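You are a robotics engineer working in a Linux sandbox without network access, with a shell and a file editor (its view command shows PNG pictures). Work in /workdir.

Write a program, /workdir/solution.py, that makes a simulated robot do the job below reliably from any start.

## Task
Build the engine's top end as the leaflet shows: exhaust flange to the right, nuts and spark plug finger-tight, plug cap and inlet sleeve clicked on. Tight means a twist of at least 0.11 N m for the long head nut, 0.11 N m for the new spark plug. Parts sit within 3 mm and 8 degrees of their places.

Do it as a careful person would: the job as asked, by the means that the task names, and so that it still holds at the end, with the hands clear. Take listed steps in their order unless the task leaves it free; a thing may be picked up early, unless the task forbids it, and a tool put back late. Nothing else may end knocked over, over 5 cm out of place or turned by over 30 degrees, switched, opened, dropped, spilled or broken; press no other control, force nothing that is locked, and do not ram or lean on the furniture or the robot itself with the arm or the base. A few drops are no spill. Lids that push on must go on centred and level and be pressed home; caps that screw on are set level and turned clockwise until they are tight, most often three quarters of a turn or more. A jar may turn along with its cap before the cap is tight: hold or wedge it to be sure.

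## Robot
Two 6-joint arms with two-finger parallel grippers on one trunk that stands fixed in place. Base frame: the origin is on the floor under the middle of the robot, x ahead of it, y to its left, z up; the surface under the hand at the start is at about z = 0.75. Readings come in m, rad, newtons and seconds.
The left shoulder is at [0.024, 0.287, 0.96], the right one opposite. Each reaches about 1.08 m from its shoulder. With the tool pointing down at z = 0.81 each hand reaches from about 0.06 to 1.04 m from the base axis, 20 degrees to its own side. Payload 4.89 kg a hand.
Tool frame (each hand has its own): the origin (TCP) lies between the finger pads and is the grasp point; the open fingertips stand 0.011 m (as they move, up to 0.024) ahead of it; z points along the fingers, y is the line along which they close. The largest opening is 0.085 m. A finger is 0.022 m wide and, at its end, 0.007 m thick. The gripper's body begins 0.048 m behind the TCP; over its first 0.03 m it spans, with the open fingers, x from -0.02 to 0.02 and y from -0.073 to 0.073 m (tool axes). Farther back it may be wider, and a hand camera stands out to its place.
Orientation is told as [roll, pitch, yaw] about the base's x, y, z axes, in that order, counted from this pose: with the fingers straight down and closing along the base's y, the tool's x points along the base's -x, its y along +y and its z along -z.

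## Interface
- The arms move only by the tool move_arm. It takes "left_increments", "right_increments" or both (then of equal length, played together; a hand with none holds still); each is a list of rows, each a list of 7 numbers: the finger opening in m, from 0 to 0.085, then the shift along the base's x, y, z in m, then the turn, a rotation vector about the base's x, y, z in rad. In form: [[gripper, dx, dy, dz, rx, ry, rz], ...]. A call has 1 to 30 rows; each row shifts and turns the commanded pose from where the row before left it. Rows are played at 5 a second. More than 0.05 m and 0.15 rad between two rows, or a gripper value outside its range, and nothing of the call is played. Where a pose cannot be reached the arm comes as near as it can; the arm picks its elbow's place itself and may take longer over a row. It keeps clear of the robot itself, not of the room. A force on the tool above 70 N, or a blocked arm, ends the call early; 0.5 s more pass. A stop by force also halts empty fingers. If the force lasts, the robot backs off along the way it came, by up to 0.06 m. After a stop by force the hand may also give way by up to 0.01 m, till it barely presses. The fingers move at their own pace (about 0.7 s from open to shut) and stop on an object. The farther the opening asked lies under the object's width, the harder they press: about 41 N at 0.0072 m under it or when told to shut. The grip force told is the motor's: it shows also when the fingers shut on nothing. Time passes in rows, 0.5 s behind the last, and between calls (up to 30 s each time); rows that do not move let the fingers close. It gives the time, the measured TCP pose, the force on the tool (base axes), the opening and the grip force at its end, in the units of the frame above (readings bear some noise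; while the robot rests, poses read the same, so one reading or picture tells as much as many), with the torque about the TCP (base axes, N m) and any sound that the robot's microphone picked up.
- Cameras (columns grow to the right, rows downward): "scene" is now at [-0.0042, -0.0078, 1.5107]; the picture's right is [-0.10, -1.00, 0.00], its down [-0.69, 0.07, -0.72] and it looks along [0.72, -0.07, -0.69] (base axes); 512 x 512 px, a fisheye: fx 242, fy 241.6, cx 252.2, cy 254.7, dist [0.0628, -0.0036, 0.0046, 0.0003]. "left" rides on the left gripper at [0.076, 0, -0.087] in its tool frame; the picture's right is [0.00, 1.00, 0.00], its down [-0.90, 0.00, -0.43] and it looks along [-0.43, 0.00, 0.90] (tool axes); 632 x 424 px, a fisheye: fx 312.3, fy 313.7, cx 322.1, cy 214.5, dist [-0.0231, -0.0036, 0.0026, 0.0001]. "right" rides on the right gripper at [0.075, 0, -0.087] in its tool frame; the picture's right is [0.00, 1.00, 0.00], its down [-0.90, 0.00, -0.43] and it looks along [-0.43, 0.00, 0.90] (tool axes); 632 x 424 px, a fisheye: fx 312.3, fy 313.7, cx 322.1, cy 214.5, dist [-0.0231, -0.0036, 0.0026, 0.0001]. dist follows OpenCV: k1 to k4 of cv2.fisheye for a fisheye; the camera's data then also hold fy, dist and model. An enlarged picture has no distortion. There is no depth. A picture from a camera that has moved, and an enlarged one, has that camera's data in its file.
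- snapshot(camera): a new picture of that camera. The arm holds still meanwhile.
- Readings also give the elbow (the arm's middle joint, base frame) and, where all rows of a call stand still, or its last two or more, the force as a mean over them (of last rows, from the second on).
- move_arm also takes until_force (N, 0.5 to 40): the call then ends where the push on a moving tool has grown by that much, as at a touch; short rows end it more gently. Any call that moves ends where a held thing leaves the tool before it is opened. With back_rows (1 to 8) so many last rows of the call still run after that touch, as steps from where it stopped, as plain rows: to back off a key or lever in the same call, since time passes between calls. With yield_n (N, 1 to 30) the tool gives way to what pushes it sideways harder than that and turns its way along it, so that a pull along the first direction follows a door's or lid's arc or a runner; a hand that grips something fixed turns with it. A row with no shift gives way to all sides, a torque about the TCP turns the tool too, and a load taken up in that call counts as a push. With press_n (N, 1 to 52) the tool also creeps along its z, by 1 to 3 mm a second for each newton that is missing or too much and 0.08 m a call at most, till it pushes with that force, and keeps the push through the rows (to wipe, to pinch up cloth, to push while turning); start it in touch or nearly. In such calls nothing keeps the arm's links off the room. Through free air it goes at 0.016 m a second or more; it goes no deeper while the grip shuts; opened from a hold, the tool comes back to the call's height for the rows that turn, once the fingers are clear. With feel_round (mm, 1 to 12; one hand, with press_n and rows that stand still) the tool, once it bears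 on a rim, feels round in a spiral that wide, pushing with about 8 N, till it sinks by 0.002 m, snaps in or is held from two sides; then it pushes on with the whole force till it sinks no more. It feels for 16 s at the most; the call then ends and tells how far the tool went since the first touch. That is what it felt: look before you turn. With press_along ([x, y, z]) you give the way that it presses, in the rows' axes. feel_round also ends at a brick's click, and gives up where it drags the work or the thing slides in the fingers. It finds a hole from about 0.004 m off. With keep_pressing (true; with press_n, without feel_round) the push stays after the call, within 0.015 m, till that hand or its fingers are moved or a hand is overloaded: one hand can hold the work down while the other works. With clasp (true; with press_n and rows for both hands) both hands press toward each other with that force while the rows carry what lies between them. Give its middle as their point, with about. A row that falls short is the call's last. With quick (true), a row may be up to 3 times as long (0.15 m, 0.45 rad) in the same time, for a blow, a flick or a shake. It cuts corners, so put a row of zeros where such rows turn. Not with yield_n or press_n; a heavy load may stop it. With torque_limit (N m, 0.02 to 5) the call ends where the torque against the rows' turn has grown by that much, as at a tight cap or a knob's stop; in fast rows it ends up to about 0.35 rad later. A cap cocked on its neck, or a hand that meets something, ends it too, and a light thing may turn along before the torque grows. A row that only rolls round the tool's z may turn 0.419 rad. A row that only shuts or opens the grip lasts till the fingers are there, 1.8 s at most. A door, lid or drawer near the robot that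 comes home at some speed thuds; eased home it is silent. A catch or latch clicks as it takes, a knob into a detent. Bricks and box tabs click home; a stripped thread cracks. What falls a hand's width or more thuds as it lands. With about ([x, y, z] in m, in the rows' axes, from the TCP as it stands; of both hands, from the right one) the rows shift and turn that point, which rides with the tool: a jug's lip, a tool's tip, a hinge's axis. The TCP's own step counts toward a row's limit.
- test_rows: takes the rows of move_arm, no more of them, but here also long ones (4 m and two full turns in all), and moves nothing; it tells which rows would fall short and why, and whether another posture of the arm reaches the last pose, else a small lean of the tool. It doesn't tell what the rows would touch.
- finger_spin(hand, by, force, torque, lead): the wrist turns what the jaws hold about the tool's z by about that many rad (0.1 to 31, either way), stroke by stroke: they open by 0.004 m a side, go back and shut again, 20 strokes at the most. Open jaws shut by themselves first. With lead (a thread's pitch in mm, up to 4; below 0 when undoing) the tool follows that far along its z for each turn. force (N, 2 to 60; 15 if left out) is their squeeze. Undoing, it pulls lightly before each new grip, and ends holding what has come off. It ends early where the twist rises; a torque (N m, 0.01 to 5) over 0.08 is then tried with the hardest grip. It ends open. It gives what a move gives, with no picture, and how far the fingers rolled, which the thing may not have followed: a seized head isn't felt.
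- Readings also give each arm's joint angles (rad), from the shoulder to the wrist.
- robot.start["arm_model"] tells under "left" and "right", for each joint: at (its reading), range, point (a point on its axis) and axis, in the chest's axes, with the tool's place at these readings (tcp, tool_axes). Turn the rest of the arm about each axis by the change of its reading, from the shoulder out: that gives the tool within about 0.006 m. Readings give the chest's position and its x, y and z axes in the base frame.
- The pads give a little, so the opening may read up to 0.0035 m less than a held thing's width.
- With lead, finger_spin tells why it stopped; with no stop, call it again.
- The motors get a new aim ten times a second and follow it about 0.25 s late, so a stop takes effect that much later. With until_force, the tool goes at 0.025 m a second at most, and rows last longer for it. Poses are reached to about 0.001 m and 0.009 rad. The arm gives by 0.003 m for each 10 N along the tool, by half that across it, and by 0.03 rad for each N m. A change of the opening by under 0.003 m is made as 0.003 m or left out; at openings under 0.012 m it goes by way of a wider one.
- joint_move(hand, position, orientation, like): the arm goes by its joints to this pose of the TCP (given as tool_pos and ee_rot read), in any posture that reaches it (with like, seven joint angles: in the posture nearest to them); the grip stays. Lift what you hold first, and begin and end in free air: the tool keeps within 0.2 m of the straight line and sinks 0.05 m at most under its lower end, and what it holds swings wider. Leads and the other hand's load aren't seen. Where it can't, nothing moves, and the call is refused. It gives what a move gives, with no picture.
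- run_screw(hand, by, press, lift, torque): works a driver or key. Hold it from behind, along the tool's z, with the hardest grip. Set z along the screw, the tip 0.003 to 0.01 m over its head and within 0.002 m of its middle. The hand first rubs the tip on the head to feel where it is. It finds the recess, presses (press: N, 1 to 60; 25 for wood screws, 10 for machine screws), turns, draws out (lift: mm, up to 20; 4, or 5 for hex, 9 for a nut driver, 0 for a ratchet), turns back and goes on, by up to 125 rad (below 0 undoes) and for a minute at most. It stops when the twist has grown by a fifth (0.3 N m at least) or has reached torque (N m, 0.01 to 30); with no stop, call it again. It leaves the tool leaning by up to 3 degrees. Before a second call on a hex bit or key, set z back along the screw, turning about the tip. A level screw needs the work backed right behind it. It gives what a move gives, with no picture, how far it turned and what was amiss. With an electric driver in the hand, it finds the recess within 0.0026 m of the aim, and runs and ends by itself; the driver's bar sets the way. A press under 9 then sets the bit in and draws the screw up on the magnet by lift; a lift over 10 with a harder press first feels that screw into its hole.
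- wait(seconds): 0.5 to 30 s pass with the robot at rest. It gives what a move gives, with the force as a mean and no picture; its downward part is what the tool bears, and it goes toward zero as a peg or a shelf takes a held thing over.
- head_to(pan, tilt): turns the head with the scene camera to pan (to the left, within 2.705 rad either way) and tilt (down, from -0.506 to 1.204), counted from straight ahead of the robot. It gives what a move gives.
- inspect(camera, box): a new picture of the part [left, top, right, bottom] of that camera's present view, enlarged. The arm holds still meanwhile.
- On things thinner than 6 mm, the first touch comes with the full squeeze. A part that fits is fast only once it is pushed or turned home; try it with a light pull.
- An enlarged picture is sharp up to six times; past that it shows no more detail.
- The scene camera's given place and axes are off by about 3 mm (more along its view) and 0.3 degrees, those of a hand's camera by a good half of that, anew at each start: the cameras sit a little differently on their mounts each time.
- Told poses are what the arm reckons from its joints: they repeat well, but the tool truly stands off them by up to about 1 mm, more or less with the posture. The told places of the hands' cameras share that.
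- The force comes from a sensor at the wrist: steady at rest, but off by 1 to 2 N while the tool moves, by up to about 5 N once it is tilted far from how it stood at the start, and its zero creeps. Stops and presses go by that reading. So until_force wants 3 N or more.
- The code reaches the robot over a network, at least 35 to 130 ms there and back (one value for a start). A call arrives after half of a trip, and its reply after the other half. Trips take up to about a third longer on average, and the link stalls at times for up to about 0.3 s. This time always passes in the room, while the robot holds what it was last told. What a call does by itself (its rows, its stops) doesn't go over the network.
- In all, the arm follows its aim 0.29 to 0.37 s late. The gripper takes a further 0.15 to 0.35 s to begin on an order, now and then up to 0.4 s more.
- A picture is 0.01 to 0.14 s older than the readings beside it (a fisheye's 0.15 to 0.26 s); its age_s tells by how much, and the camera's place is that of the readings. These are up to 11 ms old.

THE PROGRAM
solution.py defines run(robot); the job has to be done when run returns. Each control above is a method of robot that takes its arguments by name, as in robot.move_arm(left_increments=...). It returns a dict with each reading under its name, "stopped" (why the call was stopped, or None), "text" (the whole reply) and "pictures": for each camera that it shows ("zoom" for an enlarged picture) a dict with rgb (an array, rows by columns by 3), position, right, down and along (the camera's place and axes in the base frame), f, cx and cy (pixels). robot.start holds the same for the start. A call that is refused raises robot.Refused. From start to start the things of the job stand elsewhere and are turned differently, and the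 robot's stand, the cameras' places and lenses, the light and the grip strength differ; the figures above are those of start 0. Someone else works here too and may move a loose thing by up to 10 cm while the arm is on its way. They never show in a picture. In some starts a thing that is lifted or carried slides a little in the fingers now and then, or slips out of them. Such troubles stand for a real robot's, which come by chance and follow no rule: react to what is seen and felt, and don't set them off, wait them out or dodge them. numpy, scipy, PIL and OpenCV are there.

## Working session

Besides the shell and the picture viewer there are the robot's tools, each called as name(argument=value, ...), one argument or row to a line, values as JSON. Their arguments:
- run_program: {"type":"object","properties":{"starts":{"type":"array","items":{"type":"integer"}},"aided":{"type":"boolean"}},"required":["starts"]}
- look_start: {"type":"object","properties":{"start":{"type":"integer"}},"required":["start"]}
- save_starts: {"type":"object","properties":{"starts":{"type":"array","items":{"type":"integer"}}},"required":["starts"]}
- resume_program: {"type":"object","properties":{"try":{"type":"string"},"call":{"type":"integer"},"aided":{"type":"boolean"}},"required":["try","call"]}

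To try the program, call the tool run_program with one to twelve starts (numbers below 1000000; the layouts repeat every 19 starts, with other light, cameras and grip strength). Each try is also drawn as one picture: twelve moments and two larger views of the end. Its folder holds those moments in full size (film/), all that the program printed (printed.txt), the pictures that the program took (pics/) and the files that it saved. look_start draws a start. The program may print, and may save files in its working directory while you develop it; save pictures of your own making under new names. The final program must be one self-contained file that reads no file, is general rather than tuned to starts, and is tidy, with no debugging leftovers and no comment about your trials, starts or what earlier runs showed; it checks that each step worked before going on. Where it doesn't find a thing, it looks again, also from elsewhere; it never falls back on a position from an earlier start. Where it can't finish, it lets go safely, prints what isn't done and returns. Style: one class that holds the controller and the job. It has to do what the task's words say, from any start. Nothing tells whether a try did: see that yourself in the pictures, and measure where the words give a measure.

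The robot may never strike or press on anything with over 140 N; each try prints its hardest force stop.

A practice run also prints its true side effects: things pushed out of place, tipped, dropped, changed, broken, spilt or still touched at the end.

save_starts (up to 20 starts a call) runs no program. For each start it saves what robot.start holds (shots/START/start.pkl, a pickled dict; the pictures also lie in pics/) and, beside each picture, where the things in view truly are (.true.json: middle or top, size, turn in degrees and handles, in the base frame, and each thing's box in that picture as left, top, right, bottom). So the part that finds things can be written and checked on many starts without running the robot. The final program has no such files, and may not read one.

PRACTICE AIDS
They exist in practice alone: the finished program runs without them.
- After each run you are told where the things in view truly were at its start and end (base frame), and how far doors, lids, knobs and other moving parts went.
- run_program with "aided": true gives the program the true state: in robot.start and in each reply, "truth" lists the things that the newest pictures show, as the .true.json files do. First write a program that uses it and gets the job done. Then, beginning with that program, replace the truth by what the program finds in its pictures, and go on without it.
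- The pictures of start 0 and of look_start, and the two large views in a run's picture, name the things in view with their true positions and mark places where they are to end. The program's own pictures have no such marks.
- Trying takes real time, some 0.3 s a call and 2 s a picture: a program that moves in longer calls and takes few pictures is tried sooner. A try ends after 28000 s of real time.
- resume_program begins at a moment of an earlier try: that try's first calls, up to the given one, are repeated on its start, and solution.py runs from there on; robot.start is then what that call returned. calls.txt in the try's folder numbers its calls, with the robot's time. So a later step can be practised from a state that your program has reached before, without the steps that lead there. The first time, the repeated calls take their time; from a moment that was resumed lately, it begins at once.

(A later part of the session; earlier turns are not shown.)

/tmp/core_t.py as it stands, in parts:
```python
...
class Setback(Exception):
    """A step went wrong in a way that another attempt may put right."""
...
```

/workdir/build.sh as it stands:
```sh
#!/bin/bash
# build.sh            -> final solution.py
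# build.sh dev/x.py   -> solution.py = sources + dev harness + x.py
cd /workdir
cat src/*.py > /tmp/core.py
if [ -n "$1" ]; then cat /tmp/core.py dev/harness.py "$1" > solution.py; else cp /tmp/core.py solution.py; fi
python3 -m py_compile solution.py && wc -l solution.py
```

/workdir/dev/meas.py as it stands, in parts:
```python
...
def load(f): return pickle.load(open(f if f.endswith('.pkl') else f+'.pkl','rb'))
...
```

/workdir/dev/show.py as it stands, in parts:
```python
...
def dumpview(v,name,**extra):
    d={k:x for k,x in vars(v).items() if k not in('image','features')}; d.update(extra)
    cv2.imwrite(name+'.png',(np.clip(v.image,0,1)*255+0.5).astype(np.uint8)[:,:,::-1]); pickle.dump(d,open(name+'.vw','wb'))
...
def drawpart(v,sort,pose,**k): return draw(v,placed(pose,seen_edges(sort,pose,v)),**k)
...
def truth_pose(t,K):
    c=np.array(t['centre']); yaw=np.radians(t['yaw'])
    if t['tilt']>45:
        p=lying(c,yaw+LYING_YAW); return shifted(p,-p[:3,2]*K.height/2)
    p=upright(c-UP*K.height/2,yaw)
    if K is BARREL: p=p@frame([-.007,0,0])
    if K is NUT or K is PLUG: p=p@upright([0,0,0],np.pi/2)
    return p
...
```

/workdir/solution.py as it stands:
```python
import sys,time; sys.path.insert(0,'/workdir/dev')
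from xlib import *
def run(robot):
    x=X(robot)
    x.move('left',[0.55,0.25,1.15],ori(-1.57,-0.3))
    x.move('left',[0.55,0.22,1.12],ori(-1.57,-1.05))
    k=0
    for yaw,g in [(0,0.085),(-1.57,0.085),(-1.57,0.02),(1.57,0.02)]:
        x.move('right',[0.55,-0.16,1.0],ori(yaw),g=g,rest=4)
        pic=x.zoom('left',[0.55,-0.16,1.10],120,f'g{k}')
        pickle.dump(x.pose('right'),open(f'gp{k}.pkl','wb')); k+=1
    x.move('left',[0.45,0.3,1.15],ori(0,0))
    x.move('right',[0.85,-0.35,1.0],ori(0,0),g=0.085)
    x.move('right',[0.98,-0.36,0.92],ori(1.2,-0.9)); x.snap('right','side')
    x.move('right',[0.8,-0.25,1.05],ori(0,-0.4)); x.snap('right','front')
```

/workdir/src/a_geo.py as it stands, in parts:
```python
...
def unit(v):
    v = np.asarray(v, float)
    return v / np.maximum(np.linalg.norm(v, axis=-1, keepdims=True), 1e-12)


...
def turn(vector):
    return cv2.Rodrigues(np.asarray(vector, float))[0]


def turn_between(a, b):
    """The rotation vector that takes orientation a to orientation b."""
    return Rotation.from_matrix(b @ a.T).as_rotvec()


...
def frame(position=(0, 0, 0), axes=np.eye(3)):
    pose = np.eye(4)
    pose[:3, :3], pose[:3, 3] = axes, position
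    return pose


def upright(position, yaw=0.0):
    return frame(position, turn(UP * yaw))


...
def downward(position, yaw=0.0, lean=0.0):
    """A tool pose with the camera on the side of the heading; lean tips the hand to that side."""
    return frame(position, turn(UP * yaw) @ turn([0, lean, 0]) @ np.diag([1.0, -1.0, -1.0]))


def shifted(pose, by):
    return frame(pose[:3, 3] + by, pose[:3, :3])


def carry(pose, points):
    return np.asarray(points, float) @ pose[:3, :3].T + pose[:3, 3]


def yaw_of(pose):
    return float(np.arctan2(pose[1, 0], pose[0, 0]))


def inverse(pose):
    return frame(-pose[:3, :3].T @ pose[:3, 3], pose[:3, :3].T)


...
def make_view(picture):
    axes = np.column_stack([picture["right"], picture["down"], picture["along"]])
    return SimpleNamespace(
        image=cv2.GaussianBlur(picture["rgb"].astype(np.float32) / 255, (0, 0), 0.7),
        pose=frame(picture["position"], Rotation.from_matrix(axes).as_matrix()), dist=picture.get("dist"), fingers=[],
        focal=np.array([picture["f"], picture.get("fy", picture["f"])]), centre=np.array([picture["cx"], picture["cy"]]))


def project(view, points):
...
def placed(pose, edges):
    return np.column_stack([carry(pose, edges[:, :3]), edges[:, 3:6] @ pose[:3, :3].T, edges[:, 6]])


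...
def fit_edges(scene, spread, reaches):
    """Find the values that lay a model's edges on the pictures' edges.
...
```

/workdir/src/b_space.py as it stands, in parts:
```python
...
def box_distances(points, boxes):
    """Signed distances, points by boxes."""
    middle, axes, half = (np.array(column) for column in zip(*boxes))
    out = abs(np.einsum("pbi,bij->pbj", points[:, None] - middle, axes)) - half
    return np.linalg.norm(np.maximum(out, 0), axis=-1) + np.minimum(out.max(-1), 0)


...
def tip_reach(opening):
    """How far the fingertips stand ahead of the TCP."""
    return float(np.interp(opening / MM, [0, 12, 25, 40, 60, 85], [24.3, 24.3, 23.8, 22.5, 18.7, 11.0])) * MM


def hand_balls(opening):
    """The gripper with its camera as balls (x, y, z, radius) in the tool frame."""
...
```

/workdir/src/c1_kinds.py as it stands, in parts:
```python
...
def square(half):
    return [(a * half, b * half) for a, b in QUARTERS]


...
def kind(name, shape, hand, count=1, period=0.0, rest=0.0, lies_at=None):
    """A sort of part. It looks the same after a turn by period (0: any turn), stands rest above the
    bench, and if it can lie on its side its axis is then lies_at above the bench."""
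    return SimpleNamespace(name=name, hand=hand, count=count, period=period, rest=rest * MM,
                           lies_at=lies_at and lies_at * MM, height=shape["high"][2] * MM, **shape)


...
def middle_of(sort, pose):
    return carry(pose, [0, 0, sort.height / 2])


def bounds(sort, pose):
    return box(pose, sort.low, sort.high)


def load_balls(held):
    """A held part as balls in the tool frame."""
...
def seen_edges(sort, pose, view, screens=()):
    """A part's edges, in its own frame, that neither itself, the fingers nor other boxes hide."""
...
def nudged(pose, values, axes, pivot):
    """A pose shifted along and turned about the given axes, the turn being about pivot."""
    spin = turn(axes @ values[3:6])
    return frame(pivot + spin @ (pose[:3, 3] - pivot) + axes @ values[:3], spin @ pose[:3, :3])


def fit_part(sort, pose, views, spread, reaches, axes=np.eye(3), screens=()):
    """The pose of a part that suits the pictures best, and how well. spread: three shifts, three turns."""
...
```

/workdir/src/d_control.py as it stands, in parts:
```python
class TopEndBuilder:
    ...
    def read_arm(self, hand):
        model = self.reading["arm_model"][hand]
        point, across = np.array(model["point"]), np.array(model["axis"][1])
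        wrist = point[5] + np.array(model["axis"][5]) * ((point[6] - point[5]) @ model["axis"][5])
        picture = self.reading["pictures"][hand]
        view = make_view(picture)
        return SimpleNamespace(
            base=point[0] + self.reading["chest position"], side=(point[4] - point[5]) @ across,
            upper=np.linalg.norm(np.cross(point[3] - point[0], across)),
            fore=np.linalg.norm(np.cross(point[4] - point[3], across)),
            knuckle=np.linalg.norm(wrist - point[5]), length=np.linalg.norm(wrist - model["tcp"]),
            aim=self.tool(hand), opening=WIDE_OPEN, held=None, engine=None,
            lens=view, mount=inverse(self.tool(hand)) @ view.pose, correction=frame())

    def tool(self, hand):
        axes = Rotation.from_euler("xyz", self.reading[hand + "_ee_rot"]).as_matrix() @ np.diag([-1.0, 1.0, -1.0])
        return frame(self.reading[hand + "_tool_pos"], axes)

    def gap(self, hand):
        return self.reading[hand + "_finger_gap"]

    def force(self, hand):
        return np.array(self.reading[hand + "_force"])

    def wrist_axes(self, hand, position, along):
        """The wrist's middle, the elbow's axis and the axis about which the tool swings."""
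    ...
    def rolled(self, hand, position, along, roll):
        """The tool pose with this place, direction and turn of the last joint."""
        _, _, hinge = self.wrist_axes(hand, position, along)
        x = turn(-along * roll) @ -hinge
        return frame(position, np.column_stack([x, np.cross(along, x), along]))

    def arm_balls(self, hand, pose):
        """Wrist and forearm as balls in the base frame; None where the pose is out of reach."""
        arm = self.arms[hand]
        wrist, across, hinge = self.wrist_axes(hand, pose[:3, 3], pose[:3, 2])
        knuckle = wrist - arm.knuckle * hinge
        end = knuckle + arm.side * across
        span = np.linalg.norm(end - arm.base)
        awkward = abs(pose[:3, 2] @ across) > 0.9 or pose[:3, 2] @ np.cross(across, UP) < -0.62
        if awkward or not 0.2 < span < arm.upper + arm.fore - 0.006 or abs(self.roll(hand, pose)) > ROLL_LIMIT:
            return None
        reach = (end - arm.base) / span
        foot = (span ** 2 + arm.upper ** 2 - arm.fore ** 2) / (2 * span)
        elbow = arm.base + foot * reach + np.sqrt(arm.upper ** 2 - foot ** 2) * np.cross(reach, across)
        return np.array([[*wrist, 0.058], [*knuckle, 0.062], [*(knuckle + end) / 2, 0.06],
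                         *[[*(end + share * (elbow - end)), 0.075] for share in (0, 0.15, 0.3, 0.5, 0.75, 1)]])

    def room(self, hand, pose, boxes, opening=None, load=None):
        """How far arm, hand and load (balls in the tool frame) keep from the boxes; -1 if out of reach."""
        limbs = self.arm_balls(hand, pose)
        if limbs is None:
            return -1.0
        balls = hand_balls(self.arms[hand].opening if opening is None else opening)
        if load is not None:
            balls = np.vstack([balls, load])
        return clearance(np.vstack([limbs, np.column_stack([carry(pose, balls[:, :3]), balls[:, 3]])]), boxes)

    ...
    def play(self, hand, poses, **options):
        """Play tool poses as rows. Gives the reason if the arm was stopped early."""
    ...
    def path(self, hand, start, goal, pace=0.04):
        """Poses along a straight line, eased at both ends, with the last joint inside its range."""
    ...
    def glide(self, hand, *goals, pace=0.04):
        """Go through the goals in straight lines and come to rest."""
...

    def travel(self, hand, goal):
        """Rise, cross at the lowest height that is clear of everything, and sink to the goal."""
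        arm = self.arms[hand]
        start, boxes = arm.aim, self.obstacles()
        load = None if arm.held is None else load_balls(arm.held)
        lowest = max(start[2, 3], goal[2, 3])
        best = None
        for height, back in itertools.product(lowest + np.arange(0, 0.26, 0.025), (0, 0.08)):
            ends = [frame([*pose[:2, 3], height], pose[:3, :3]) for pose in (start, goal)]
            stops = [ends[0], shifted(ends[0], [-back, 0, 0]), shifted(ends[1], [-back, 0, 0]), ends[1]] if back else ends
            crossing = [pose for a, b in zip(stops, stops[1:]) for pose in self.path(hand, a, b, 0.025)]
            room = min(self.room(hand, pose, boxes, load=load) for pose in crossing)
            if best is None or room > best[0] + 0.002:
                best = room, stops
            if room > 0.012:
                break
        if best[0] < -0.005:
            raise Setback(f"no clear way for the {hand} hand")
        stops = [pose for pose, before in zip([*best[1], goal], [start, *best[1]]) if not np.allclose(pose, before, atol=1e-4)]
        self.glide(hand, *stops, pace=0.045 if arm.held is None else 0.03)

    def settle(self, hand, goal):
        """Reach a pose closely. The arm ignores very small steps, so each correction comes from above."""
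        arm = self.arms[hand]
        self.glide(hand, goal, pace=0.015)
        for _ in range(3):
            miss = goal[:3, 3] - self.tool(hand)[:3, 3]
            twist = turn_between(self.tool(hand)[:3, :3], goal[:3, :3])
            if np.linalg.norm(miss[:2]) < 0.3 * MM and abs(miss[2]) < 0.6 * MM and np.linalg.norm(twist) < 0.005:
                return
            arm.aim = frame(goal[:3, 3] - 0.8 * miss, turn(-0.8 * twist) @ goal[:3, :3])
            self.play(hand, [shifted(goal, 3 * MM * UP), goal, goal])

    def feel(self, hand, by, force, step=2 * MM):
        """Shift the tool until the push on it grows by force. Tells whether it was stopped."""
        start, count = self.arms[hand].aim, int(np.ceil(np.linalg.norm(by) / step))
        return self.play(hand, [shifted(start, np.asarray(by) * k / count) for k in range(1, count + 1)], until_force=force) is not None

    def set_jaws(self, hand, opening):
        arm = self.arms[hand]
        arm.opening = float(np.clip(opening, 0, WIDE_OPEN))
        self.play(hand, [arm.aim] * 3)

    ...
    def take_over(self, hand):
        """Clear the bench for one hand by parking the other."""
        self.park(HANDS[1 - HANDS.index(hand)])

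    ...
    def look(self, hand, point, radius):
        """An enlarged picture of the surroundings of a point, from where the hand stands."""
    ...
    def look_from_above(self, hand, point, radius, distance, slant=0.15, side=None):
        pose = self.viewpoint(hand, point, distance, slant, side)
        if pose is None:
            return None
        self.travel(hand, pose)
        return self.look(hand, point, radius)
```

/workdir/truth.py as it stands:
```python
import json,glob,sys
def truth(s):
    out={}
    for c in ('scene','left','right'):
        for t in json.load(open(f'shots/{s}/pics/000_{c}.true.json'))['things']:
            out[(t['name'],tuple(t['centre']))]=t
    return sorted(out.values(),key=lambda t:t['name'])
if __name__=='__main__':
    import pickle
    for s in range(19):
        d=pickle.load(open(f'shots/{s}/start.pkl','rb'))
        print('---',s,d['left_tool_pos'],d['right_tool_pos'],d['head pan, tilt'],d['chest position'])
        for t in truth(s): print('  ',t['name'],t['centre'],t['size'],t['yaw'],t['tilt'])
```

View /tmp/m.png

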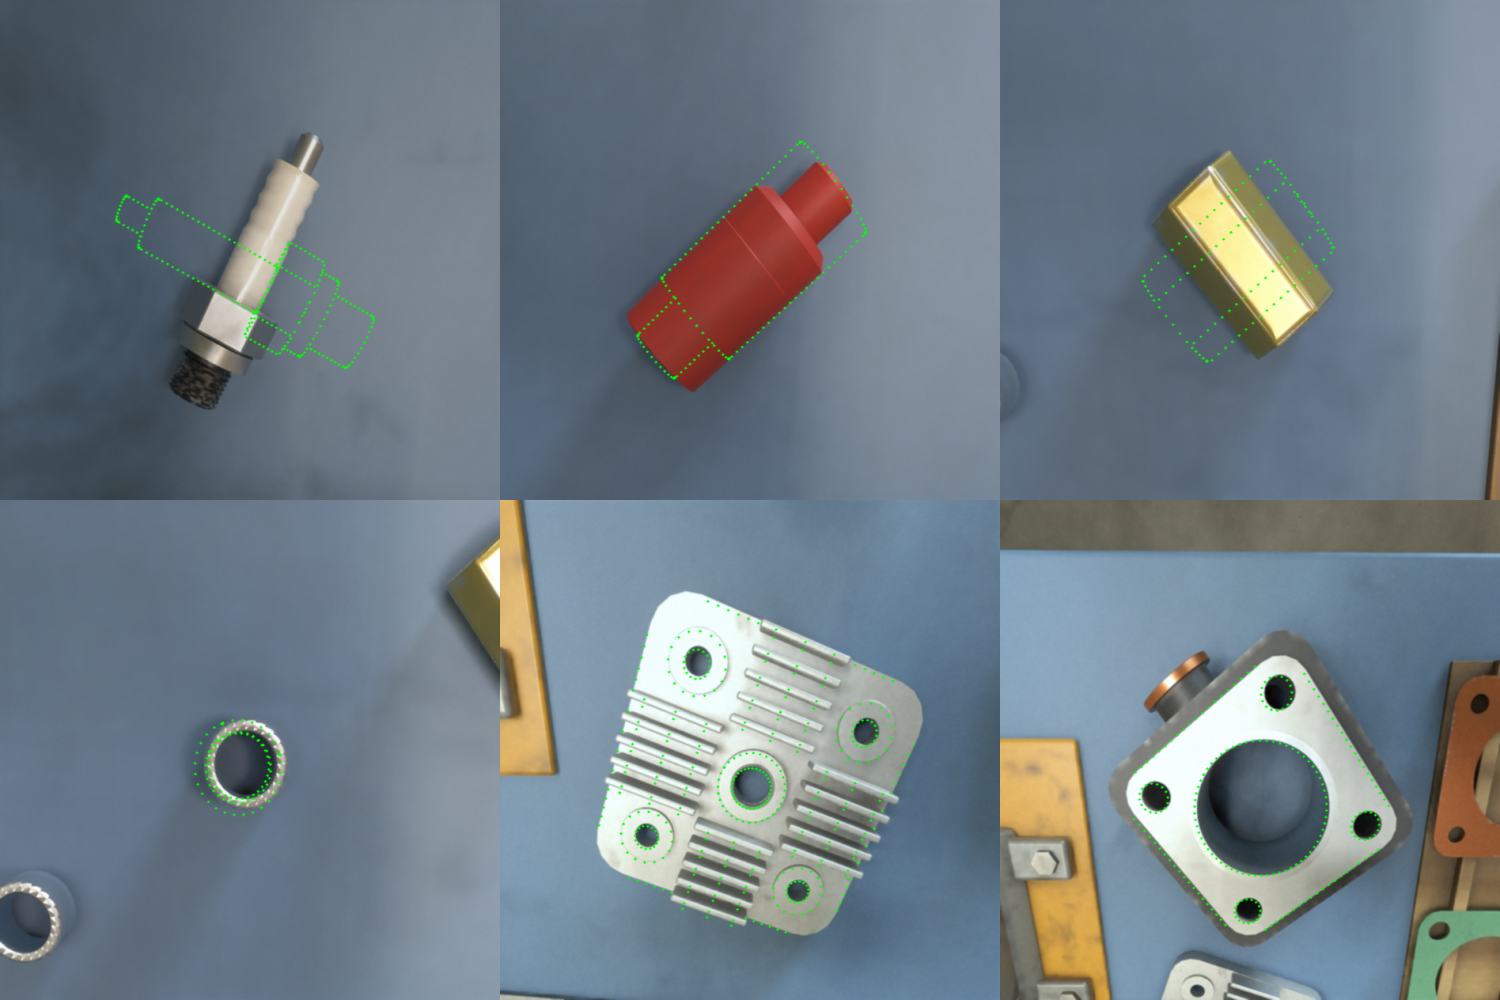

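```bash
cd /workdir && python3 - <<'E'
p='/workdir/src/d_control.py'; s=open(p).read()
s=s.replace('side=(point[4] - point[5]) @ across','side=(point[0] - point[5]) @ across')
s=s.replace('''        return np.array([[*wrist, 0.058], [*knuckle, 0.062], [*(knuckle + end) / 2, 0.06],''','''        return np.array([[*wrist, 0.058], [*knuckle, 0.07], [*(knuckle + end) / 2, 0.06],''')
open(p,'w').write(s)
E
cat > src/e_station.py <<'E'

    # ------------------------------------------------------------ the bench and the engine

    def obstacles(self, but=()):
        """Everything that a hand has to keep clear of, as boxes."""
        parts = [bounds(part.kind, part.pose) for part in self.loose + self.fitted if not any(part is other for other in but)]
        return [*self.fixtures, *parts]

    def calibrate(self, hand):
        """Measure the engine and the mount of the hand's camera together, from several sides."""
        arm = self.arms[hand]
        self.take_over(hand)
        views, aim = [], carry(self.engine, [-0.01, 0, 0.09])
        for forward, roll, lean in ((0, -2.4, 0), (0, -0.8, 0), (0, 0.8, 0), (0, 2.4, 0), (0.05, 0, 0), (-0.05, 0, 0.3)):
            along = turn([0, -lean, 0]) @ -UP
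            self.travel(hand, self.rolled(hand, carry(self.engine, [forward, 0, 0.215]), along, roll))
            views.append(self.look(hand, aim, 0.125))
        engine, correction = self.engine, frame()
        for reaches in ((8, 5, 3, 2), (3, 2, 1.5, 1, 0.7, 0.5, 0.5)):
            seen = [seen_edges(ENGINE, engine, view) for view in views]
            if reaches[0] > 3:
                seen = [edges[edges[:, 2] < 5 * MM] for edges in seen]

            def changed(values):
                return correction @ frame(values[:3], turn(values[3:6])), nudged(engine, values[6:], np.eye(3), engine[:3, 3])

            def scene(values):
                mount, pose = changed(values)
                return [(SimpleNamespace(**{**vars(view), "pose": view.pose @ mount}), placed(pose, edges))
                        for view, edges in zip(views, seen)]

            values, quality = fit_edges(scene, [0.002] * 3 + [0.004] * 3 + [0.005] * 3 + [0.001, 0.001, 0.01], np.array(reaches) * MM)
            correction, engine = changed(values)
        arm.correction = arm.correction @ correction
        arm.engine = upright(carry(engine, [0, 0, 0.12]) - 0.12 * UP, yaw_of(engine))
        return quality
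E
cat > dev/harness.py <<'E'


# ======================================================================= DEV
import pickle, time, sys, os
np.set_printoptions(precision=4,suppress=True,linewidth=170)
exec(open('/workdir/dev/show.py').read())
E
cat > dev/x1.py <<'E'
sys.path.insert(0,'/workdir')
class X(TopEndBuilder):
    def __init__(s,robot,state=None):
        if 'arm_model' not in robot.start or state:
            st=pickle.load(open(state,'rb')); s.__dict__.update(st); s.robot=robot; s.reading=robot.start
            byname={k.name:k for k in KINDS}
            for p in s.loose+s.fitted+[a.held for a in s.arms.values() if a.held]: p.kind=byname[p.kind]
            s.n=100; return
        super().__init__(robot); s.n=0
        s.engine=E=upright([0.7745,-0.0693,0.75])
        foot=np.array([[0.941,-0.171,.75],[0.98,0.25,.75]]); d=foot[1]-foot[0]
        L=upright(foot.mean(0),np.arctan2(d[1],d[0])-np.pi/2)@frame((0,0,0),turn([0,np.radians(29),0]))
        s.fixtures=[box(E,*c) for c in [((-192,-660,-50),(410,452,0)),((-600,-775,-750),(600,-675,1500)),((430,-700,-750),(530,1200,1500)),((-35,460,-750),(450,1500,1500)),
           ((-108,-96,0),(78,96,17)),((-100,-52,0),(62,52,54)),((-37,-37,0),(37,37,153)),((-144,290,0),(85,378,3)),((-143,-164,0),(35,-134,3)),((-134,-361,0),(-94,-321,20))]]+[box(L,(0,-212,0),(5,212,304))]
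        import json
        byname={k.name:k for k in KINDS}
        T=json.load(open('/workdir/shots/0/pics/000_scene.true.json'))['things']
        s.loose=[SimpleNamespace(kind=byname[t['name']],pose=truth_pose(t,byname[t['name']])) for t in T]
    def save(s,name):
        st={k:v for k,v in s.__dict__.items() if k not in('robot','reading')}
        cp=lambda p:SimpleNamespace(**{**vars(p),'kind':p.kind.name})
        st['loose']=[cp(p) for p in s.loose]; st['fitted']=[cp(p) for p in s.fitted]
        st['arms']={h:SimpleNamespace(**{**vars(a),'held':a.held and cp(a.held)}) for h,a in s.arms.items()}
        pickle.dump(st,open(name+'.state','wb')); print('STATE',name,s.reading['clock'])
    def say(s,hand,what):
        r=s.reading; t=s.tool(hand); a=s.arms[hand]
        txt=' | '.join(l for l in r['text'].split('\n') if not l.startswith(('left','right','clock','chest','head')))
        print(f"{r['clock']:6.1f} {what}: rel {np.round((t[:3,3]-s.engine[:3,3])*1000,1)} miss {np.round((t[:3,3]-a.aim[:3,3])*1000,1)} F {np.round(s.force(hand),1)} M {np.round(r[hand+'_moment'],2)} gap {s.gap(hand)*1000:.1f} grip {r[hand+'_finger_force']} {txt}")
    def shot(s,hand,point,radius,name,sort=None,pose=None):
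        v=s.look(hand,np.array(point),radius); s.n+=1; dumpview(v,f'{s.n:03d}_{name}',tool=s.tool(hand))
        return v
    def scene_shot(s,name,point=None):
        if not hasattr(s,'sc'): s.sc=make_view(s.robot.snapshot(camera='scene')['pictures']['scene'])
        u,v=project(s.sc,carry(s.engine,[0,0,.11]) if point is None else point)
        v=make_view(s.robot.inspect(camera='scene',box=[int(u-40),int(v-40),int(u+40),int(v+40)])['pictures']['zoom']); s.n+=1; dumpview(v,f'{s.n:03d}_{name}')
    def parts(s,K): return [p for p in s.loose if p.kind is K]
    def measure(s,part,hand,dist=.17):
        K=part.kind; rad=max(K.high[0]*MM*1.6,K.height*.7,.02)
        v=s.look_from_above(hand,middle_of(K,part.pose),rad,dist,0.1)
        part.pose,q=fit_part(K,part.pose,[v],[.003,.003,0,0,0,.05],(3,2,1,.7,.5)); part.view=v
        print(K.name,'q',round(q,2),part.pose[:3,3]); s.n+=1; cv2.imwrite(f'{s.n:03d}_m.png',drawpart(v,K,part.pose))
    def pick(s,part,hand,grip,opening,close=0.0,hover=.025):
        """grip(pose)->tool pose"""
        K=part.kind; a=s.arms[hand]
        s.measure(part,hand,.17 if K.high[0]<30 else .22)
        a.opening=opening
        s.travel(hand,shifted(grip(part.pose),UP*hover))
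        v=s.look(hand,middle_of(K,part.pose),max(K.high[0]*MM*1.6,K.height*.7,.02))
        part.pose,q=fit_part(K,part.pose,[part.view,v],[.001,.001,.001,0,0,.02],(1.5,1,.7,.5,.4)); del part.view
        print(K.name,'q2',round(q,2),part.pose[:3,3]); s.n+=1; cv2.imwrite(f'{s.n:03d}_m2.png',drawpart(v,K,part.pose))
        g=grip(part.pose)
        s.settle(hand,shifted(g,UP*.012)); s.say(hand,'hover')
        st=s.feel(hand,-UP*.012,6,4*MM); s.play(hand,[a.aim]*2); s.say(hand,f'down {st}')
        s.set_jaws(hand,close); s.say(hand,'closed')
        s.loose=[p for p in s.loose if p is not part]; part.grip=inverse(s.tool(hand))@part.pose; a.held=part
        s.glide(hand,shifted(a.aim,UP*.04),pace=.015); s.say(hand,'lifted')
        s.inhand(hand)
    def inhand(s,hand,spread=(.002,.002,.002,.03,.03,.03)):
        a=s.arms[hand]; K=a.held.kind; t=s.tool(hand); p=t@a.held.grip
        v=s.shot(hand,middle_of(K,p),max(K.high[0]*MM*1.6,K.height*.7,.02),'inhand'); t=s.tool(hand); p=t@a.held.grip
        p2,q=fit_part(K,p,[v],spread,(3,2,1,.7,.5),axes=t[:3,:3]); g=inverse(t)@p2
        print('  inhand q',round(q,2),'shift',(g[:3,3]-a.held.grip[:3,3])*1000,'turn',turn_between(a.held.grip[:3,:3],g[:3,:3])); cv2.imwrite(f'{s.n:03d}_inhand_fit.png',drawpart(v,K,p2))
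        return g
    def tool_for(s,hand,pose): return pose@inverse(s.arms[hand].held.grip)
    def drop(s,hand,opening,rise=.06):
        a=s.arms[hand]; s.set_jaws(hand,opening); s.play(hand,[a.aim]*2); s.say(hand,'released'); a.held=None
        s.glide(hand,shifted(a.aim,UP*rise),pace=.02)
def tips(point,yaw,width,lean=0.0):
    t=downward(point,yaw,lean); return t@frame([0,0,-tip_reach(width)])
def run(robot):
    x=X(robot)
    print('cal',x.calibrate('left'),x.arms['left'].engine[:3,3],x.arms['left'].correction[:3,3]*1000)
    print('cal',x.calibrate('right'),x.arms['right'].engine[:3,3],x.arms['right'].correction[:3,3]*1000)
    h='right'; a=x.arms[h]; E=a.engine
    a.opening=0; x.travel(h,tips(carry(E,[0,0,.116]),np.pi,0)); x.feel(h,-UP*.01,3,MM); x.say(h,'piston'); print('tip z',(x.tool(h)[2,3]-tip_reach(0)-E[2,3])*1000)
    x.glide(h,shifted(a.aim,UP*.08))
    x.save('cal')
    for part,stud in zip(x.parts(DOWEL),(STUDS[1],STUDS[3])):
        x.pick(part,h,lambda p:tips(p[:3,3]+UP*.006,np.radians(135),.012),.024)
        a.held.grip[1,3]=0
        def at(z):
            t=downward((0,0,0),np.radians(135)); return shifted(t,carry(E,stud+UP*z)-(t@a.held.grip)[:3,3])
        x.travel(h,at(.165)); x.settle(h,at(.156)); x.say(h,'above'); x.shot(h,carry(E,stud+UP*.155),.03,'dowel_above')
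        st=x.feel(h,-UP*.1,4,4*MM); x.say(h,f'dowel down {st}'); x.shot(h,carry(E,stud+UP*.09),.05,'dowel_down')
        x.glide(h,shifted(a.aim,UP*.003))
        x.drop(h,.022,.1); x.shot(h,carry(E,stud+UP*.06),.05,'dowel_done')
    x.save('dowels')
    h='left'; a=x.arms[h]; E=a.engine; x.take_over(h)
    part=x.parts(FOOT_GASKET)[0]; part.pose=upright(part.pose[:3,3],0)
    x.pick(part,h,lambda p:p@tips([-.0361,0,-.003],np.pi/2,.018),.028,close=.0165)
    x.save('gasket_held')
    x.travel(h,x.tool_for(h,E@frame([0,0,.165]))); x.inhand(h); x.scene_shot('gasket_above')
    x.settle(h,x.tool_for(h,E@frame([0,0,.157])))
    st=x.feel(h,-UP*.042,4,4*MM); x.say(h,f'gasket down {st}'); x.inhand(h)
    x.drop(h,.026,.1); x.scene_shot('gasket_done'); x.shot(h,carry(E,[0,0,.06]),.08,'gasket_done')
    x.save('gasket')
E
./build.sh dev/x1.py
```

```text
815 solution.py
```

run_program(
  starts=[0],
)

```text
start 0: the program crashed; ended at 3 s after 1 calls; force stops 0; side effects: none; picture: runs/007_start0/film.png
truly, at the start (base frame, m): green foot gasket middle [0.805, 0.265, 0.763], turned -90.0 degrees; cylinder barrel middle [0.687, 0.119, 0.785], turned -142.0 degrees; copper head gasket middle [0.682, 0.265, 0.763], turned -90.0 degrees; cylinder head middle [0.855, 0.105, 0.765], turned 160.0 degrees; hollow dowel middle [0.664, -0.312, 0.758], turned -89.0 degrees; hollow dowel middle [0.685, -0.345, 0.758], turned 71.0 degrees; head washer middle [0.743, -0.218, 0.763], turned -90.0 degrees; head washer middle [0.651, -0.218, 0.763], turned -90.0 degrees; head washer middle [0.697, -0.218, 0.763], turned -90.0 degrees; head washer middle [0.789, -0.218, 0.763], turned -90.0 degrees; long head nut middle [0.622, -0.158, 0.756], turned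 84.0 degrees; long head nut middle [0.646, -0.271, 0.756], turned 130.0 degrees; long head nut middle [0.85, -0.34, 0.756], turned 0.0 degrees; long head nut middle [0.819, -0.275, 0.756], turned 53.0 degrees; new spark plug middle [0.683, -0.541, 0.76], turned -117.0 degrees; red plug cap middle [0.788, -0.367, 0.76], turned -49.0 degrees
truly, at the end (base frame, m): green foot gasket middle [0.805, 0.265, 0.763], turned -90.0 degrees; cylinder barrel middle [0.687, 0.119, 0.785], turned -142.0 degrees; copper head gasket middle [0.682, 0.265, 0.763], turned -90.0 degrees; cylinder head middle [0.855, 0.105, 0.765], turned 160.0 degrees; hollow dowel middle [0.664, -0.312, 0.758], turned -89.0 degrees; hollow dowel middle [0.685, -0.345, 0.758], turned 71.0 degrees; head washer middle [0.743, -0.218, 0.763], turned -90.0 degrees; head washer middle [0.651, -0.218, 0.763], turned -90.0 degrees; head washer middle [0.697, -0.218, 0.763], turned -90.0 degrees; head washer middle [0.789, -0.218, 0.763], turned -90.0 degrees; long head nut middle [0.622, -0.158, 0.756], turned 84.0 degrees; long head nut middle [0.646, -0.271, 0.756], turned 130.0 degrees; long head nut middle [0.85, -0.34, 0.756], turned 0.0 degrees; long head nut middle [0.819, -0.275, 0.756], turned 53.0 degrees; new spark plug middle [0.683, -0.541, 0.76], turned -117.0 degrees; red plug cap middle [0.788, -0.367, 0.76], turned -49.0 degrees
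Traceback (most recent call last):
  File "solution.py", line 791, in run
    print('cal',x.calibrate('left'),x.arms['left'].engine[:3,3],x.arms['left'].correction[:3,3]*1000)
                ~~~~~~~~~~~^^^^^^^^
  File "solution.py", line 693, in calibrate
    self.travel(hand, self.rolled(hand, carry(self.engine, [forward, 0, 0.215]), along, roll))
    ~~~~~~~~~~~^^^^^^^^^^^^^^^^^^^^^^^^^^^^^^^^^^^^^^^^^^^^^^^^^^^^^^^^^^^^^^^^^^^^^^^^^^^^^^^
  File "solution.py", line 592, in travel
    raise Setback(f"no clear way for the {hand} hand")
<run_path>.Setback: no clear way for the left hand
```

```bash
cd /workdir && cat > dev/mock.py <<'E'
import pickle,numpy as np,copy
from scipy.spatial.transform import Rotation as R
class Mock:
    class Refused(Exception): pass
    def __init__(s,start=0):
        s.start=pickle.load(open(f'/workdir/shots/{start}/start.pkl','rb')); s.r=dict(s.start); s.mount={}; s.calls=0
        for h in('left','right'):
            p=s.start['pictures'][h]; s.mount[h]=np.linalg.inv(s.tool(h))@s.T(p['position'],np.column_stack([p['right'],p['down'],p['along']]))
    def T(s,p,A): t=np.eye(4); t[:3,:3]=A; t[:3,3]=p; return t
    def tool(s,h): return s.T(s.r[h+'_tool_pos'],R.from_euler('xyz',s.r[h+'_ee_rot']).as_matrix()@np.diag([-1,1,-1.]))
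    def move_arm(s,**k):
        s.r=dict(s.r); s.calls+=1
        for h in('left','right'):
            rows=k.get(h+'_increments')
            if not rows: continue
            assert len(rows)<=30
            for row in rows:
                assert np.linalg.norm(row[1:4])<=.05 and np.linalg.norm(row[4:])<=.15,row
                s.r[h+'_tool_pos']=(np.array(s.r[h+'_tool_pos'])+row[1:4]).tolist()
                s.r[h+'_ee_rot']=(R.from_rotvec(row[4:])*R.from_euler('xyz',s.r[h+'_ee_rot'])).as_euler('xyz').tolist(); s.r[h+'_finger_gap']=row[0]
            s.r['clock']+=.2*len(rows)+.5
        return s.r
    def inspect(s,camera,box):
        if camera=='scene': p=s.start['pictures']['scene']
        else:
            c=s.tool(camera)@s.mount[camera]; p=dict(position=c[:3,3],right=c[:3,0],down=c[:3,1],along=c[:3,2])
        p=dict(p,rgb=np.zeros((632,632,3),np.uint8),f=600,cx=316,cy=316); p.pop('dist',0); p.pop('fy',0)
        return dict(s.r,pictures={'zoom':p})
    def snapshot(s,camera): return dict(s.r,pictures=s.start['pictures'])
    def __getattr__(s,n): return lambda **k:s.r
E
cat > dev/runmock.py <<'E'
import sys,os,runpy; sys.path.insert(0,'/workdir/dev')
from mock import Mock
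os.makedirs('/tmp/mock',exist_ok=True); os.chdir('/tmp/mock')
m=Mock(int(sys.argv[1]) if len(sys.argv)>1 else 0)
g=runpy.run_path('/workdir/solution.py'); g['run'](m); print('calls',m.calls,'clock',m.r['clock'])
E
python3 - <<'E'
import sys; sys.path.insert(0,'/workdir/dev')
from mock import Mock
exec(open('/workdir/solution.py').read())
x=X(Mock()); B=x.obstacles()
for roll in(-2.4,-.8,.8,2.4):
    p=x.rolled('left',carry(x.engine,[0,0,.215]),-UP,roll)
    L=x.arm_balls('left',p); hb=hand_balls(.085); balls=np.vstack([L,np.column_stack([carry(p,hb[:,:3]),hb[:,3]])])
    D=box_distances(balls[:,:3],B)-balls[:,3:]; print(roll,D.min(),np.unravel_index(D.argmin(),D.shape))
p=x.tool('left'); L=x.arm_balls('left',p); D=box_distances(L[:,:3],B)-L[:,3:]; print(D.min(),np.unravel_index(D.argmin(),D.shape))
E
```

```text
-2.4 0.05121083075957672 (np.int64(17), np.int64(6))
-0.8 0.05115995145999893 (np.int64(17), np.int64(6))
0.8 0.051113783946713884 (np.int64(17), np.int64(6))
2.4 0.05107363363285807 (np.int64(17), np.int64(6))
0.2000182215651451 (np.int64(3), np.int64(3))
```

```bash
cd /workdir && python3 - <<'E'
import sys; sys.path.insert(0,'/workdir/dev')
from mock import Mock
exec(open('/workdir/solution.py').read())
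x=X(Mock()); B=x.obstacles()
a=x.arms['left'].aim
p=x.rolled('left',carry(x.engine,[0,0,.215]),-UP,-2.4)
b=frame([*p[:2,3],a[2,3]],p[:3,:3])
for q in x.path('left',a,b,.025)[::3]: print(q[:3,3],x.roll('left',q),x.room('left',q,B))
E
```

```text
[0.5398 0.153  1.1236] 0.25067863393721984 0.19929794397952794
[0.5512 0.1422 1.1236] 0.12209279994232261 0.189744930232438
[0.5735 0.1211 1.1236] -0.1301710117881246 0.17358917599023693
[0.6037 0.0925 1.1236] -0.47077623618682174 0.1580476653022247
[0.6385 0.0595 1.1236] -0.8643863081864692 0.15044019031926592
[0.675  0.025  1.1236] -1.275664662719766 0.15506237633425374
[ 0.7098 -0.008   1.1236] -1.6692747347194135 0.16992173643226705
[ 0.74   -0.0366  1.1236] -2.0098799591181105 -1.0
[ 0.7623 -0.0577  1.1236] -2.262143770848558 -1.0
[ 0.7737 -0.0685  1.1236] -2.390729604843455 -1.0
```

```bash
cd /workdir && python3 - <<'E'
import numpy as np
from truth import truth
def top(base,p):
    d=np.hypot(*(np.array(p[:2])-base)); r=np.sqrt(d*d-.134**2)-.1
    return np.sqrt(max(.812**2-r*r,0))+.96-.242 if r<.812 else 0
L,R=np.array([.06,.42]),np.array([.06,-.42])
for s in range(19):
    T=truth(s); w=np.array([t['centre'] for t in T if t['name']=='head washer'])
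    e=np.array([np.round((np.median(w[:,0])-.72)/.05)*.05+.7745,np.round((np.median(w[:,1])+.218)/.05)*.05-.0693])
    o=f'{s:2d} eng {e.round(3)} topL {top(L,e):.3f} topR {top(R,e):.3f} farstudR {top(R,e+.0325):.3f}'
    for n in('green foot gasket','copper head gasket','cylinder barrel','cylinder head'):
        c=[t for t in T if t['name']==n][0]['centre']; o+=f' | {n.split()[0 if "gask" in n else 1][:3]} L {top(L,c):.2f} R {top(R,c):.2f}'
    o+=' small %.2f'%min(top(R,t['centre']) for t in T if not any(k in t['name'] for k in('gasket','cylinder')))
    print(o)
E
```

```text
 0 eng [ 0.774 -0.069] topL 1.015 topR 1.155 farstudR 1.076 | gre L 1.21 R 0.00 | cop L 1.34 R 0.00 | bar L 1.28 R 1.10 | hea L 1.04 R 0.00 small 1.16
 1 eng [ 0.774 -0.069] topL 1.015 topR 1.155 farstudR 1.076 | gre L 1.21 R 0.00 | cop L 1.34 R 0.00 | bar L 1.30 R 1.12 | hea L 1.11 R 0.00 small 1.10
 2 eng [ 0.774 -0.069] topL 1.015 topR 1.155 farstudR 1.076 | gre L 1.21 R 0.00 | cop L 1.34 R 0.00 | bar L 1.28 R 1.13 | hea L 1.06 R 0.00 small 1.18
 3 eng [ 0.774 -0.069] topL 1.015 topR 1.155 farstudR 1.076 | gre L 1.21 R 0.00 | cop L 1.34 R 0.00 | bar L 1.27 R 1.14 | hea L 1.04 R 0.00 small 1.07
 4 eng [ 0.774 -0.119] topL 0.925 topR 1.186 farstudR 1.118 | gre L 1.19 R 0.00 | cop L 1.32 R 0.95 | bar L 1.24 R 1.15 | hea L 1.05 R 0.00 small 1.10
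 5 eng [ 0.774 -0.119] topL 0.925 topR 1.186 farstudR 1.118 | gre L 1.19 R 0.00 | cop L 1.32 R 0.95 | bar L 1.24 R 1.17 | hea L 1.02 R 0.86 small 1.04
 6 eng [ 0.774 -0.069] topL 1.015 topR 1.155 farstudR 1.076 | gre L 1.21 R 0.00 | cop L 1.33 R 0.00 | bar L 1.30 R 1.10 | hea L 1.03 R 0.00 small 0.97
 7 eng [ 0.824 -0.119] topL 0.000 topR 1.111 farstudR 1.021 | gre L 1.11 R 0.00 | cop L 1.28 R 0.00 | bar L 1.18 R 1.12 | hea L 0.87 R 0.00 small 0.98
 8 eng [ 0.774 -0.069] topL 1.015 topR 1.155 farstudR 1.076 | gre L 1.21 R 0.00 | cop L 1.34 R 0.00 | bar L 1.29 R 1.09 | hea L 1.10 R 0.00 small 1.06
 9 eng [0.774 0.031] topL 1.125 topR 1.065 farstudR 0.945 | gre L 1.22 R 0.00 | cop L 1.35 R 0.00 | bar L 1.34 R 0.92 | hea L 1.13 R 0.00 small 0.00
10 eng [ 0.824 -0.119] topL 0.000 topR 1.111 farstudR 1.021 | gre L 1.11 R 0.00 | cop L 1.28 R 0.00 | bar L 1.25 R 1.12 | hea L 0.76 R 0.00 small 1.03
11 eng [ 0.774 -0.119] topL 0.925 topR 1.186 farstudR 1.118 | gre L 1.19 R 0.00 | cop L 1.32 R 0.95 | bar L 1.23 R 1.10 | hea L 1.02 R 0.00 small 1.07
12 eng [ 0.774 -0.019] topL 1.078 topR 1.115 farstudR 1.022 | gre L 1.22 R 0.00 | cop L 1.34 R 0.00 | bar L 1.34 R 1.08 | hea L 1.17 R 0.76 small 1.10
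13 eng [0.824 0.031] topL 1.035 topR 0.953 farstudR 0.000 | gre L 1.15 R 0.00 | cop L 1.31 R 0.00 | bar L 1.25 R 0.00 | hea L 1.01 R 0.00 small 0.00
14 eng [ 0.774 -0.069] topL 1.015 topR 1.155 farstudR 1.076 | gre L 1.21 R 0.00 | cop L 1.34 R 0.00 | bar L 1.29 R 1.16 | hea L 1.12 R 0.00 small 0.98
15 eng [ 0.774 -0.069] topL 1.015 topR 1.155 farstudR 1.076 | gre L 1.21 R 0.00 | cop L 1.34 R 0.00 | bar L 1.28 R 1.14 | hea L 1.10 R 0.00 small 1.03
16 eng [ 0.774 -0.069] topL 1.015 topR 1.155 farstudR 1.076 | gre L 1.21 R 0.00 | cop L 1.34 R 0.00 | bar L 1.29 R 1.12 | hea L 1.07 R 0.00 small 1.10
17 eng [ 0.774 -0.069] topL 1.015 topR 1.155 farstudR 1.076 | gre L 1.21 R 0.00 | cop L 1.34 R 0.00 | bar L 1.28 R 1.17 | hea L 1.08 R 0.00 small 0.92
18 eng [ 0.774 -0.069] topL 1.015 topR 1.155 farstudR 1.076 | gre L 1.21 R 0.00 | cop L 1.34 R 0.00 | bar L 1.30 R 1.20 | hea L 1.12 R 0.00 small 1.05
```

```bash
cd /workdir
python3 - <<'E'
p='/workdir/src/d_control.py'; s=open(p).read()
a=s.index('    def arm_balls'); b=s.index('    def room(')
s=s[:a]+'''    def spare_reach(self, hand, pose):
        """How much farther the arm could stretch at a tool pose."""
        arm = self.arms[hand]
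        wrist, across, hinge = self.wrist_axes(hand, pose[:3, 3], pose[:3, 2])
        return arm.upper + arm.fore - np.linalg.norm(wrist - arm.knuckle * hinge + arm.side * across - arm.base)

    def pulled_in(self, hand, pose, spare=0.015):
        """The pose, shifted towards the arm's base as far as it takes to reach it."""
        inward = unit((self.arms[hand].base - pose[:3, 3]) * [1, 1, 0])
        for _ in range(60):
            if self.spare_reach(hand, pose) >= spare:
                break
            pose = shifted(pose, 5 * MM * inward)
        return pose

    def arm_balls(self, hand, pose):
        """Wrist and forearm as balls in the base frame; None where the pose is out of reach."""
        arm = self.arms[hand]
        wrist, across, hinge = self.wrist_axes(hand, pose[:3, 3], pose[:3, 2])
        knuckle = wrist - arm.knuckle * hinge
        end = knuckle + arm.side * across
        span = np.linalg.norm(end - arm.base)
        awkward = abs(pose[:3, 2] @ across) > 0.9 or pose[:3, 2] @ np.cross(across, UP) < -0.62
        if awkward or not 0.2 < span < arm.upper + arm.fore - 0.003 or abs(self.roll(hand, pose)) > ROLL_LIMIT:
            return None
        reach = (end - arm.base) / span
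        foot = (span ** 2 + arm.upper ** 2 - arm.fore ** 2) / (2 * span)
        elbow = arm.base + foot * reach + np.sqrt(arm.upper ** 2 - foot ** 2) * np.cross(reach, across)
        return np.array([[*wrist, 0.058], [*knuckle, 0.07], [*(knuckle + end) / 2, 0.06],
                         *[[*(end + share * (elbow - end)), 0.075] for share in (0, 0.15, 0.3, 0.5, 0.75, 1)]])

'''+s[b:]
a=s.index('    def travel'); b=s.index('    def settle')
s=s[:a]+'''    def route(self, hand, goal):
        """Stops on the lowest way to a goal that keeps clear of everything, or None."""
        arm = self.arms[hand]
        start, boxes = arm.aim, self.obstacles()
        load = None if arm.held is None else load_balls(arm.held)
        ends = [(pose[:3, 3], self.room(hand, pose, boxes, load=load)) for pose in (start, goal)]

        def surplus(pose):
            wanted = min(0.02, *[max(room, -0.02) + 0.3 * np.linalg.norm(pose[:3, 3] - at) for at, room in ends])
            return self.room(hand, pose, boxes, load=load) - wanted

        best, lowest = (-0.01, None), min(start[2, 3], goal[2, 3])
        for height, spare, late in itertools.product(lowest + np.arange(0, 0.33, 0.025), (0.015, 0.09), (False, True)):
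            raised = [self.pulled_in(hand, shifted(pose, (height - pose[2, 3]) * UP), spare) if height > pose[2, 3] + 0.003 else pose
                      for pose in (start, goal)]
            if late:
                raised.insert(1, self.pulled_in(hand, frame((raised[0] + raised[1])[:3, 3] / 2 - [0.08, 0, 0], start[:3, :3]), spare))
            stops = [pose for pose, before in zip([*raised, goal], [start, *raised]) if pose is not before]
            worst = np.inf
            for pose in (pose for a, b in zip([start, *stops], stops) for pose in self.path(hand, a, b, 0.02)):
                worst = min(worst, surplus(pose))
                if worst < best[0]:
                    break
            if worst > -0.002:
                return stops
            if worst > best[0]:
                best = worst, stops
        return best[1]

    def travel(self, hand, goal):
        stops = self.route(hand, goal)
        if stops is None:
            raise Setback(f"no clear way for the {hand} hand")
        self.glide(hand, *stops, pace=0.045 if self.arms[hand].held is None else 0.03)

'''+s[b:]
open(p,'w').write(s)
p='/workdir/src/e_station.py'; s=open(p).read()
a=s.index('        for forward, roll, lean'); b=s.index('        engine, correction = self')
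s=s[:a]+'''        inward = unit((arm.base - aim) * [1, 1, 0])
        for back, roll, lean in ((0, -2.4, 0), (0, -0.8, 0), (0, 0.8, 0), (0, 2.4, 0), (0.03, 0, 0.45), (0.06, 0, 0.05)):
            pose = self.rolled(hand, carry(self.engine, [0, 0, 0.215]) + back * inward, -np.cos(lean) * UP - np.sin(lean) * inward, roll)
            self.travel(hand, self.pulled_in(hand, pose))
            views.append(self.look(hand, aim, 0.125))
'''+s[b:]
open(p,'w').write(s)
E
./build.sh dev/x1.py && time python3 dev/runmock.py 2>&1 | tail -20
```

```text
845 solution.py
cal 0.0 [ 0.7745 -0.0693  0.75  ] [0. 0. 0.]
cal 0.0 [ 0.7745 -0.0693  0.75  ] [0. 0. 0.]
Traceback (most recent call last):
  File "/workdir/dev/runmock.py", line 5, in <module>
    g=runpy.run_path('/workdir/solution.py'); g['run'](m); print('calls',m.calls,'clock',m.r['clock'])
                                              ~~~~~~~~^^^
  File "/workdir/solution.py", line 824, in run
    a.opening=0; x.travel(h,tips(carry(E,[0,0,.116]),np.pi,0)); x.feel(h,-UP*.01,3,MM); x.say(h,'piston'); print('tip z',(x.tool(h)[2,3]-tip_reach(0)-E[2,3])*1000)
                 ~~~~~~~~^^^^^^^^^^^^^^^^^^^^^^^^^^^^^^^^^^^^^
  File "/workdir/solution.py", line 622, in travel
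    raise Setback(f"no clear way for the {hand} hand")
<run_path>.Setback: no clear way for the right hand
real	0m4.149s
user	0m3.711s
sys	0m0.154s
```

```bash
cd /workdir && python3 - <<'E'
p='/workdir/dev/x1.py'; s=open(p).read()
s=s.replace("((-37,-37,0),(37,37,153)),","((-26,-26,0),(26,26,110)),*[((a-4,b-4,0),(a+4,b+4,153)) for a,b in square(32.5)],")
open(p,'w').write(s)
E
./build.sh dev/x1.py && time python3 dev/runmock.py 2>&1 | tail -5
```

```text
845 solution.py
    x.travel(h,x.tool_for(h,E@frame([0,0,.165]))); x.inhand(h); x.scene_shot('gasket_above')
    ~~~~~~~~^^^^^^^^^^^^^^^^^^^^^^^^^^^^^^^^^^^^^
  File "/workdir/solution.py", line 622, in travel
    raise Setback(f"no clear way for the {hand} hand")
<run_path>.Setback: no clear way for the left hand
real	0m5.508s
user	0m5.378s
sys	0m0.184s
```

```bash
cd /workdir && cat >> dev/harness.py <<'E'
def why(b,hand,pose,opening=None,boxes=None):
    a=b.arms[hand]; B=boxes or b.obstacles(); L=b.arm_balls(hand,pose)
    if L is None: return f'unreachable spare {b.spare_reach(hand,pose):.3f} roll {b.roll(hand,pose):.2f}'
    hb=hand_balls(a.opening if opening is None else opening); n=len(hb)
    if a.held: hb=np.vstack([hb,load_balls(a.held)])
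    balls=np.vstack([L,np.column_stack([carry(pose,hb[:,:3]),hb[:,3]])]); D=box_distances(balls[:,:3],B)-balls[:,3:]; i,j=np.unravel_index(D.argmin(),D.shape)
    return f'room {D.min()*1000:.1f} ball {"arm%d"%i if i<len(L) else ("hand" if i-len(L)<n else "load",np.round(hb[i-len(L)]*1000))} box {j} at {np.round((B[j][0]-b.engine[:3,3])*1000)} half {np.round(B[j][2]*1000)}'
E
python3 - <<'E'
p='/workdir/dev/x1.py'; s=open(p).read()
s=s.replace("    def parts(s,K)","""    def travel(s,hand,goal):
        try: super().travel(hand,goal)
        except Setback: print('TRAVEL FAIL',why(s,hand,s.arms[hand].aim),'->',why(s,hand,goal)); raise
    def parts(s,K)""")
open(p,'w').write(s)
E
./build.sh dev/x1.py && time python3 dev/runmock.py 2>&1 | grep FAIL
```

```text
855 solution.py
TRAVEL FAIL room -8.5 ball arm3 box 3 at [208. 980. 375.] half [ 242.  520. 1125.] -> room 12.3 ball ('load', array([-27.,  10.,  20.,   1.])) box 9 at [-32. -32.  77.] half [ 4.  4. 76.]
real	0m5.609s
user	0m5.498s
sys	0m0.124s
```

```bash
cd /workdir && sed -i 's/p@tips(\[-.0361,0,-.003\],np.pi\/2,.018)/p@tips([-.0361,0,-.003],-np.pi\/2,.018,.17)/' dev/x1.py && ./build.sh dev/x1.py && time python3 dev/runmock.py 2>&1 | tail -3
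```

```text
855 solution.py
  File "/workdir/solution.py", line 622, in travel
    raise Setback(f"no clear way for the {hand} hand")
<run_path>.Setback: no clear way for the left hand
real	0m5.610s
user	0m5.557s
sys	0m0.151s
```

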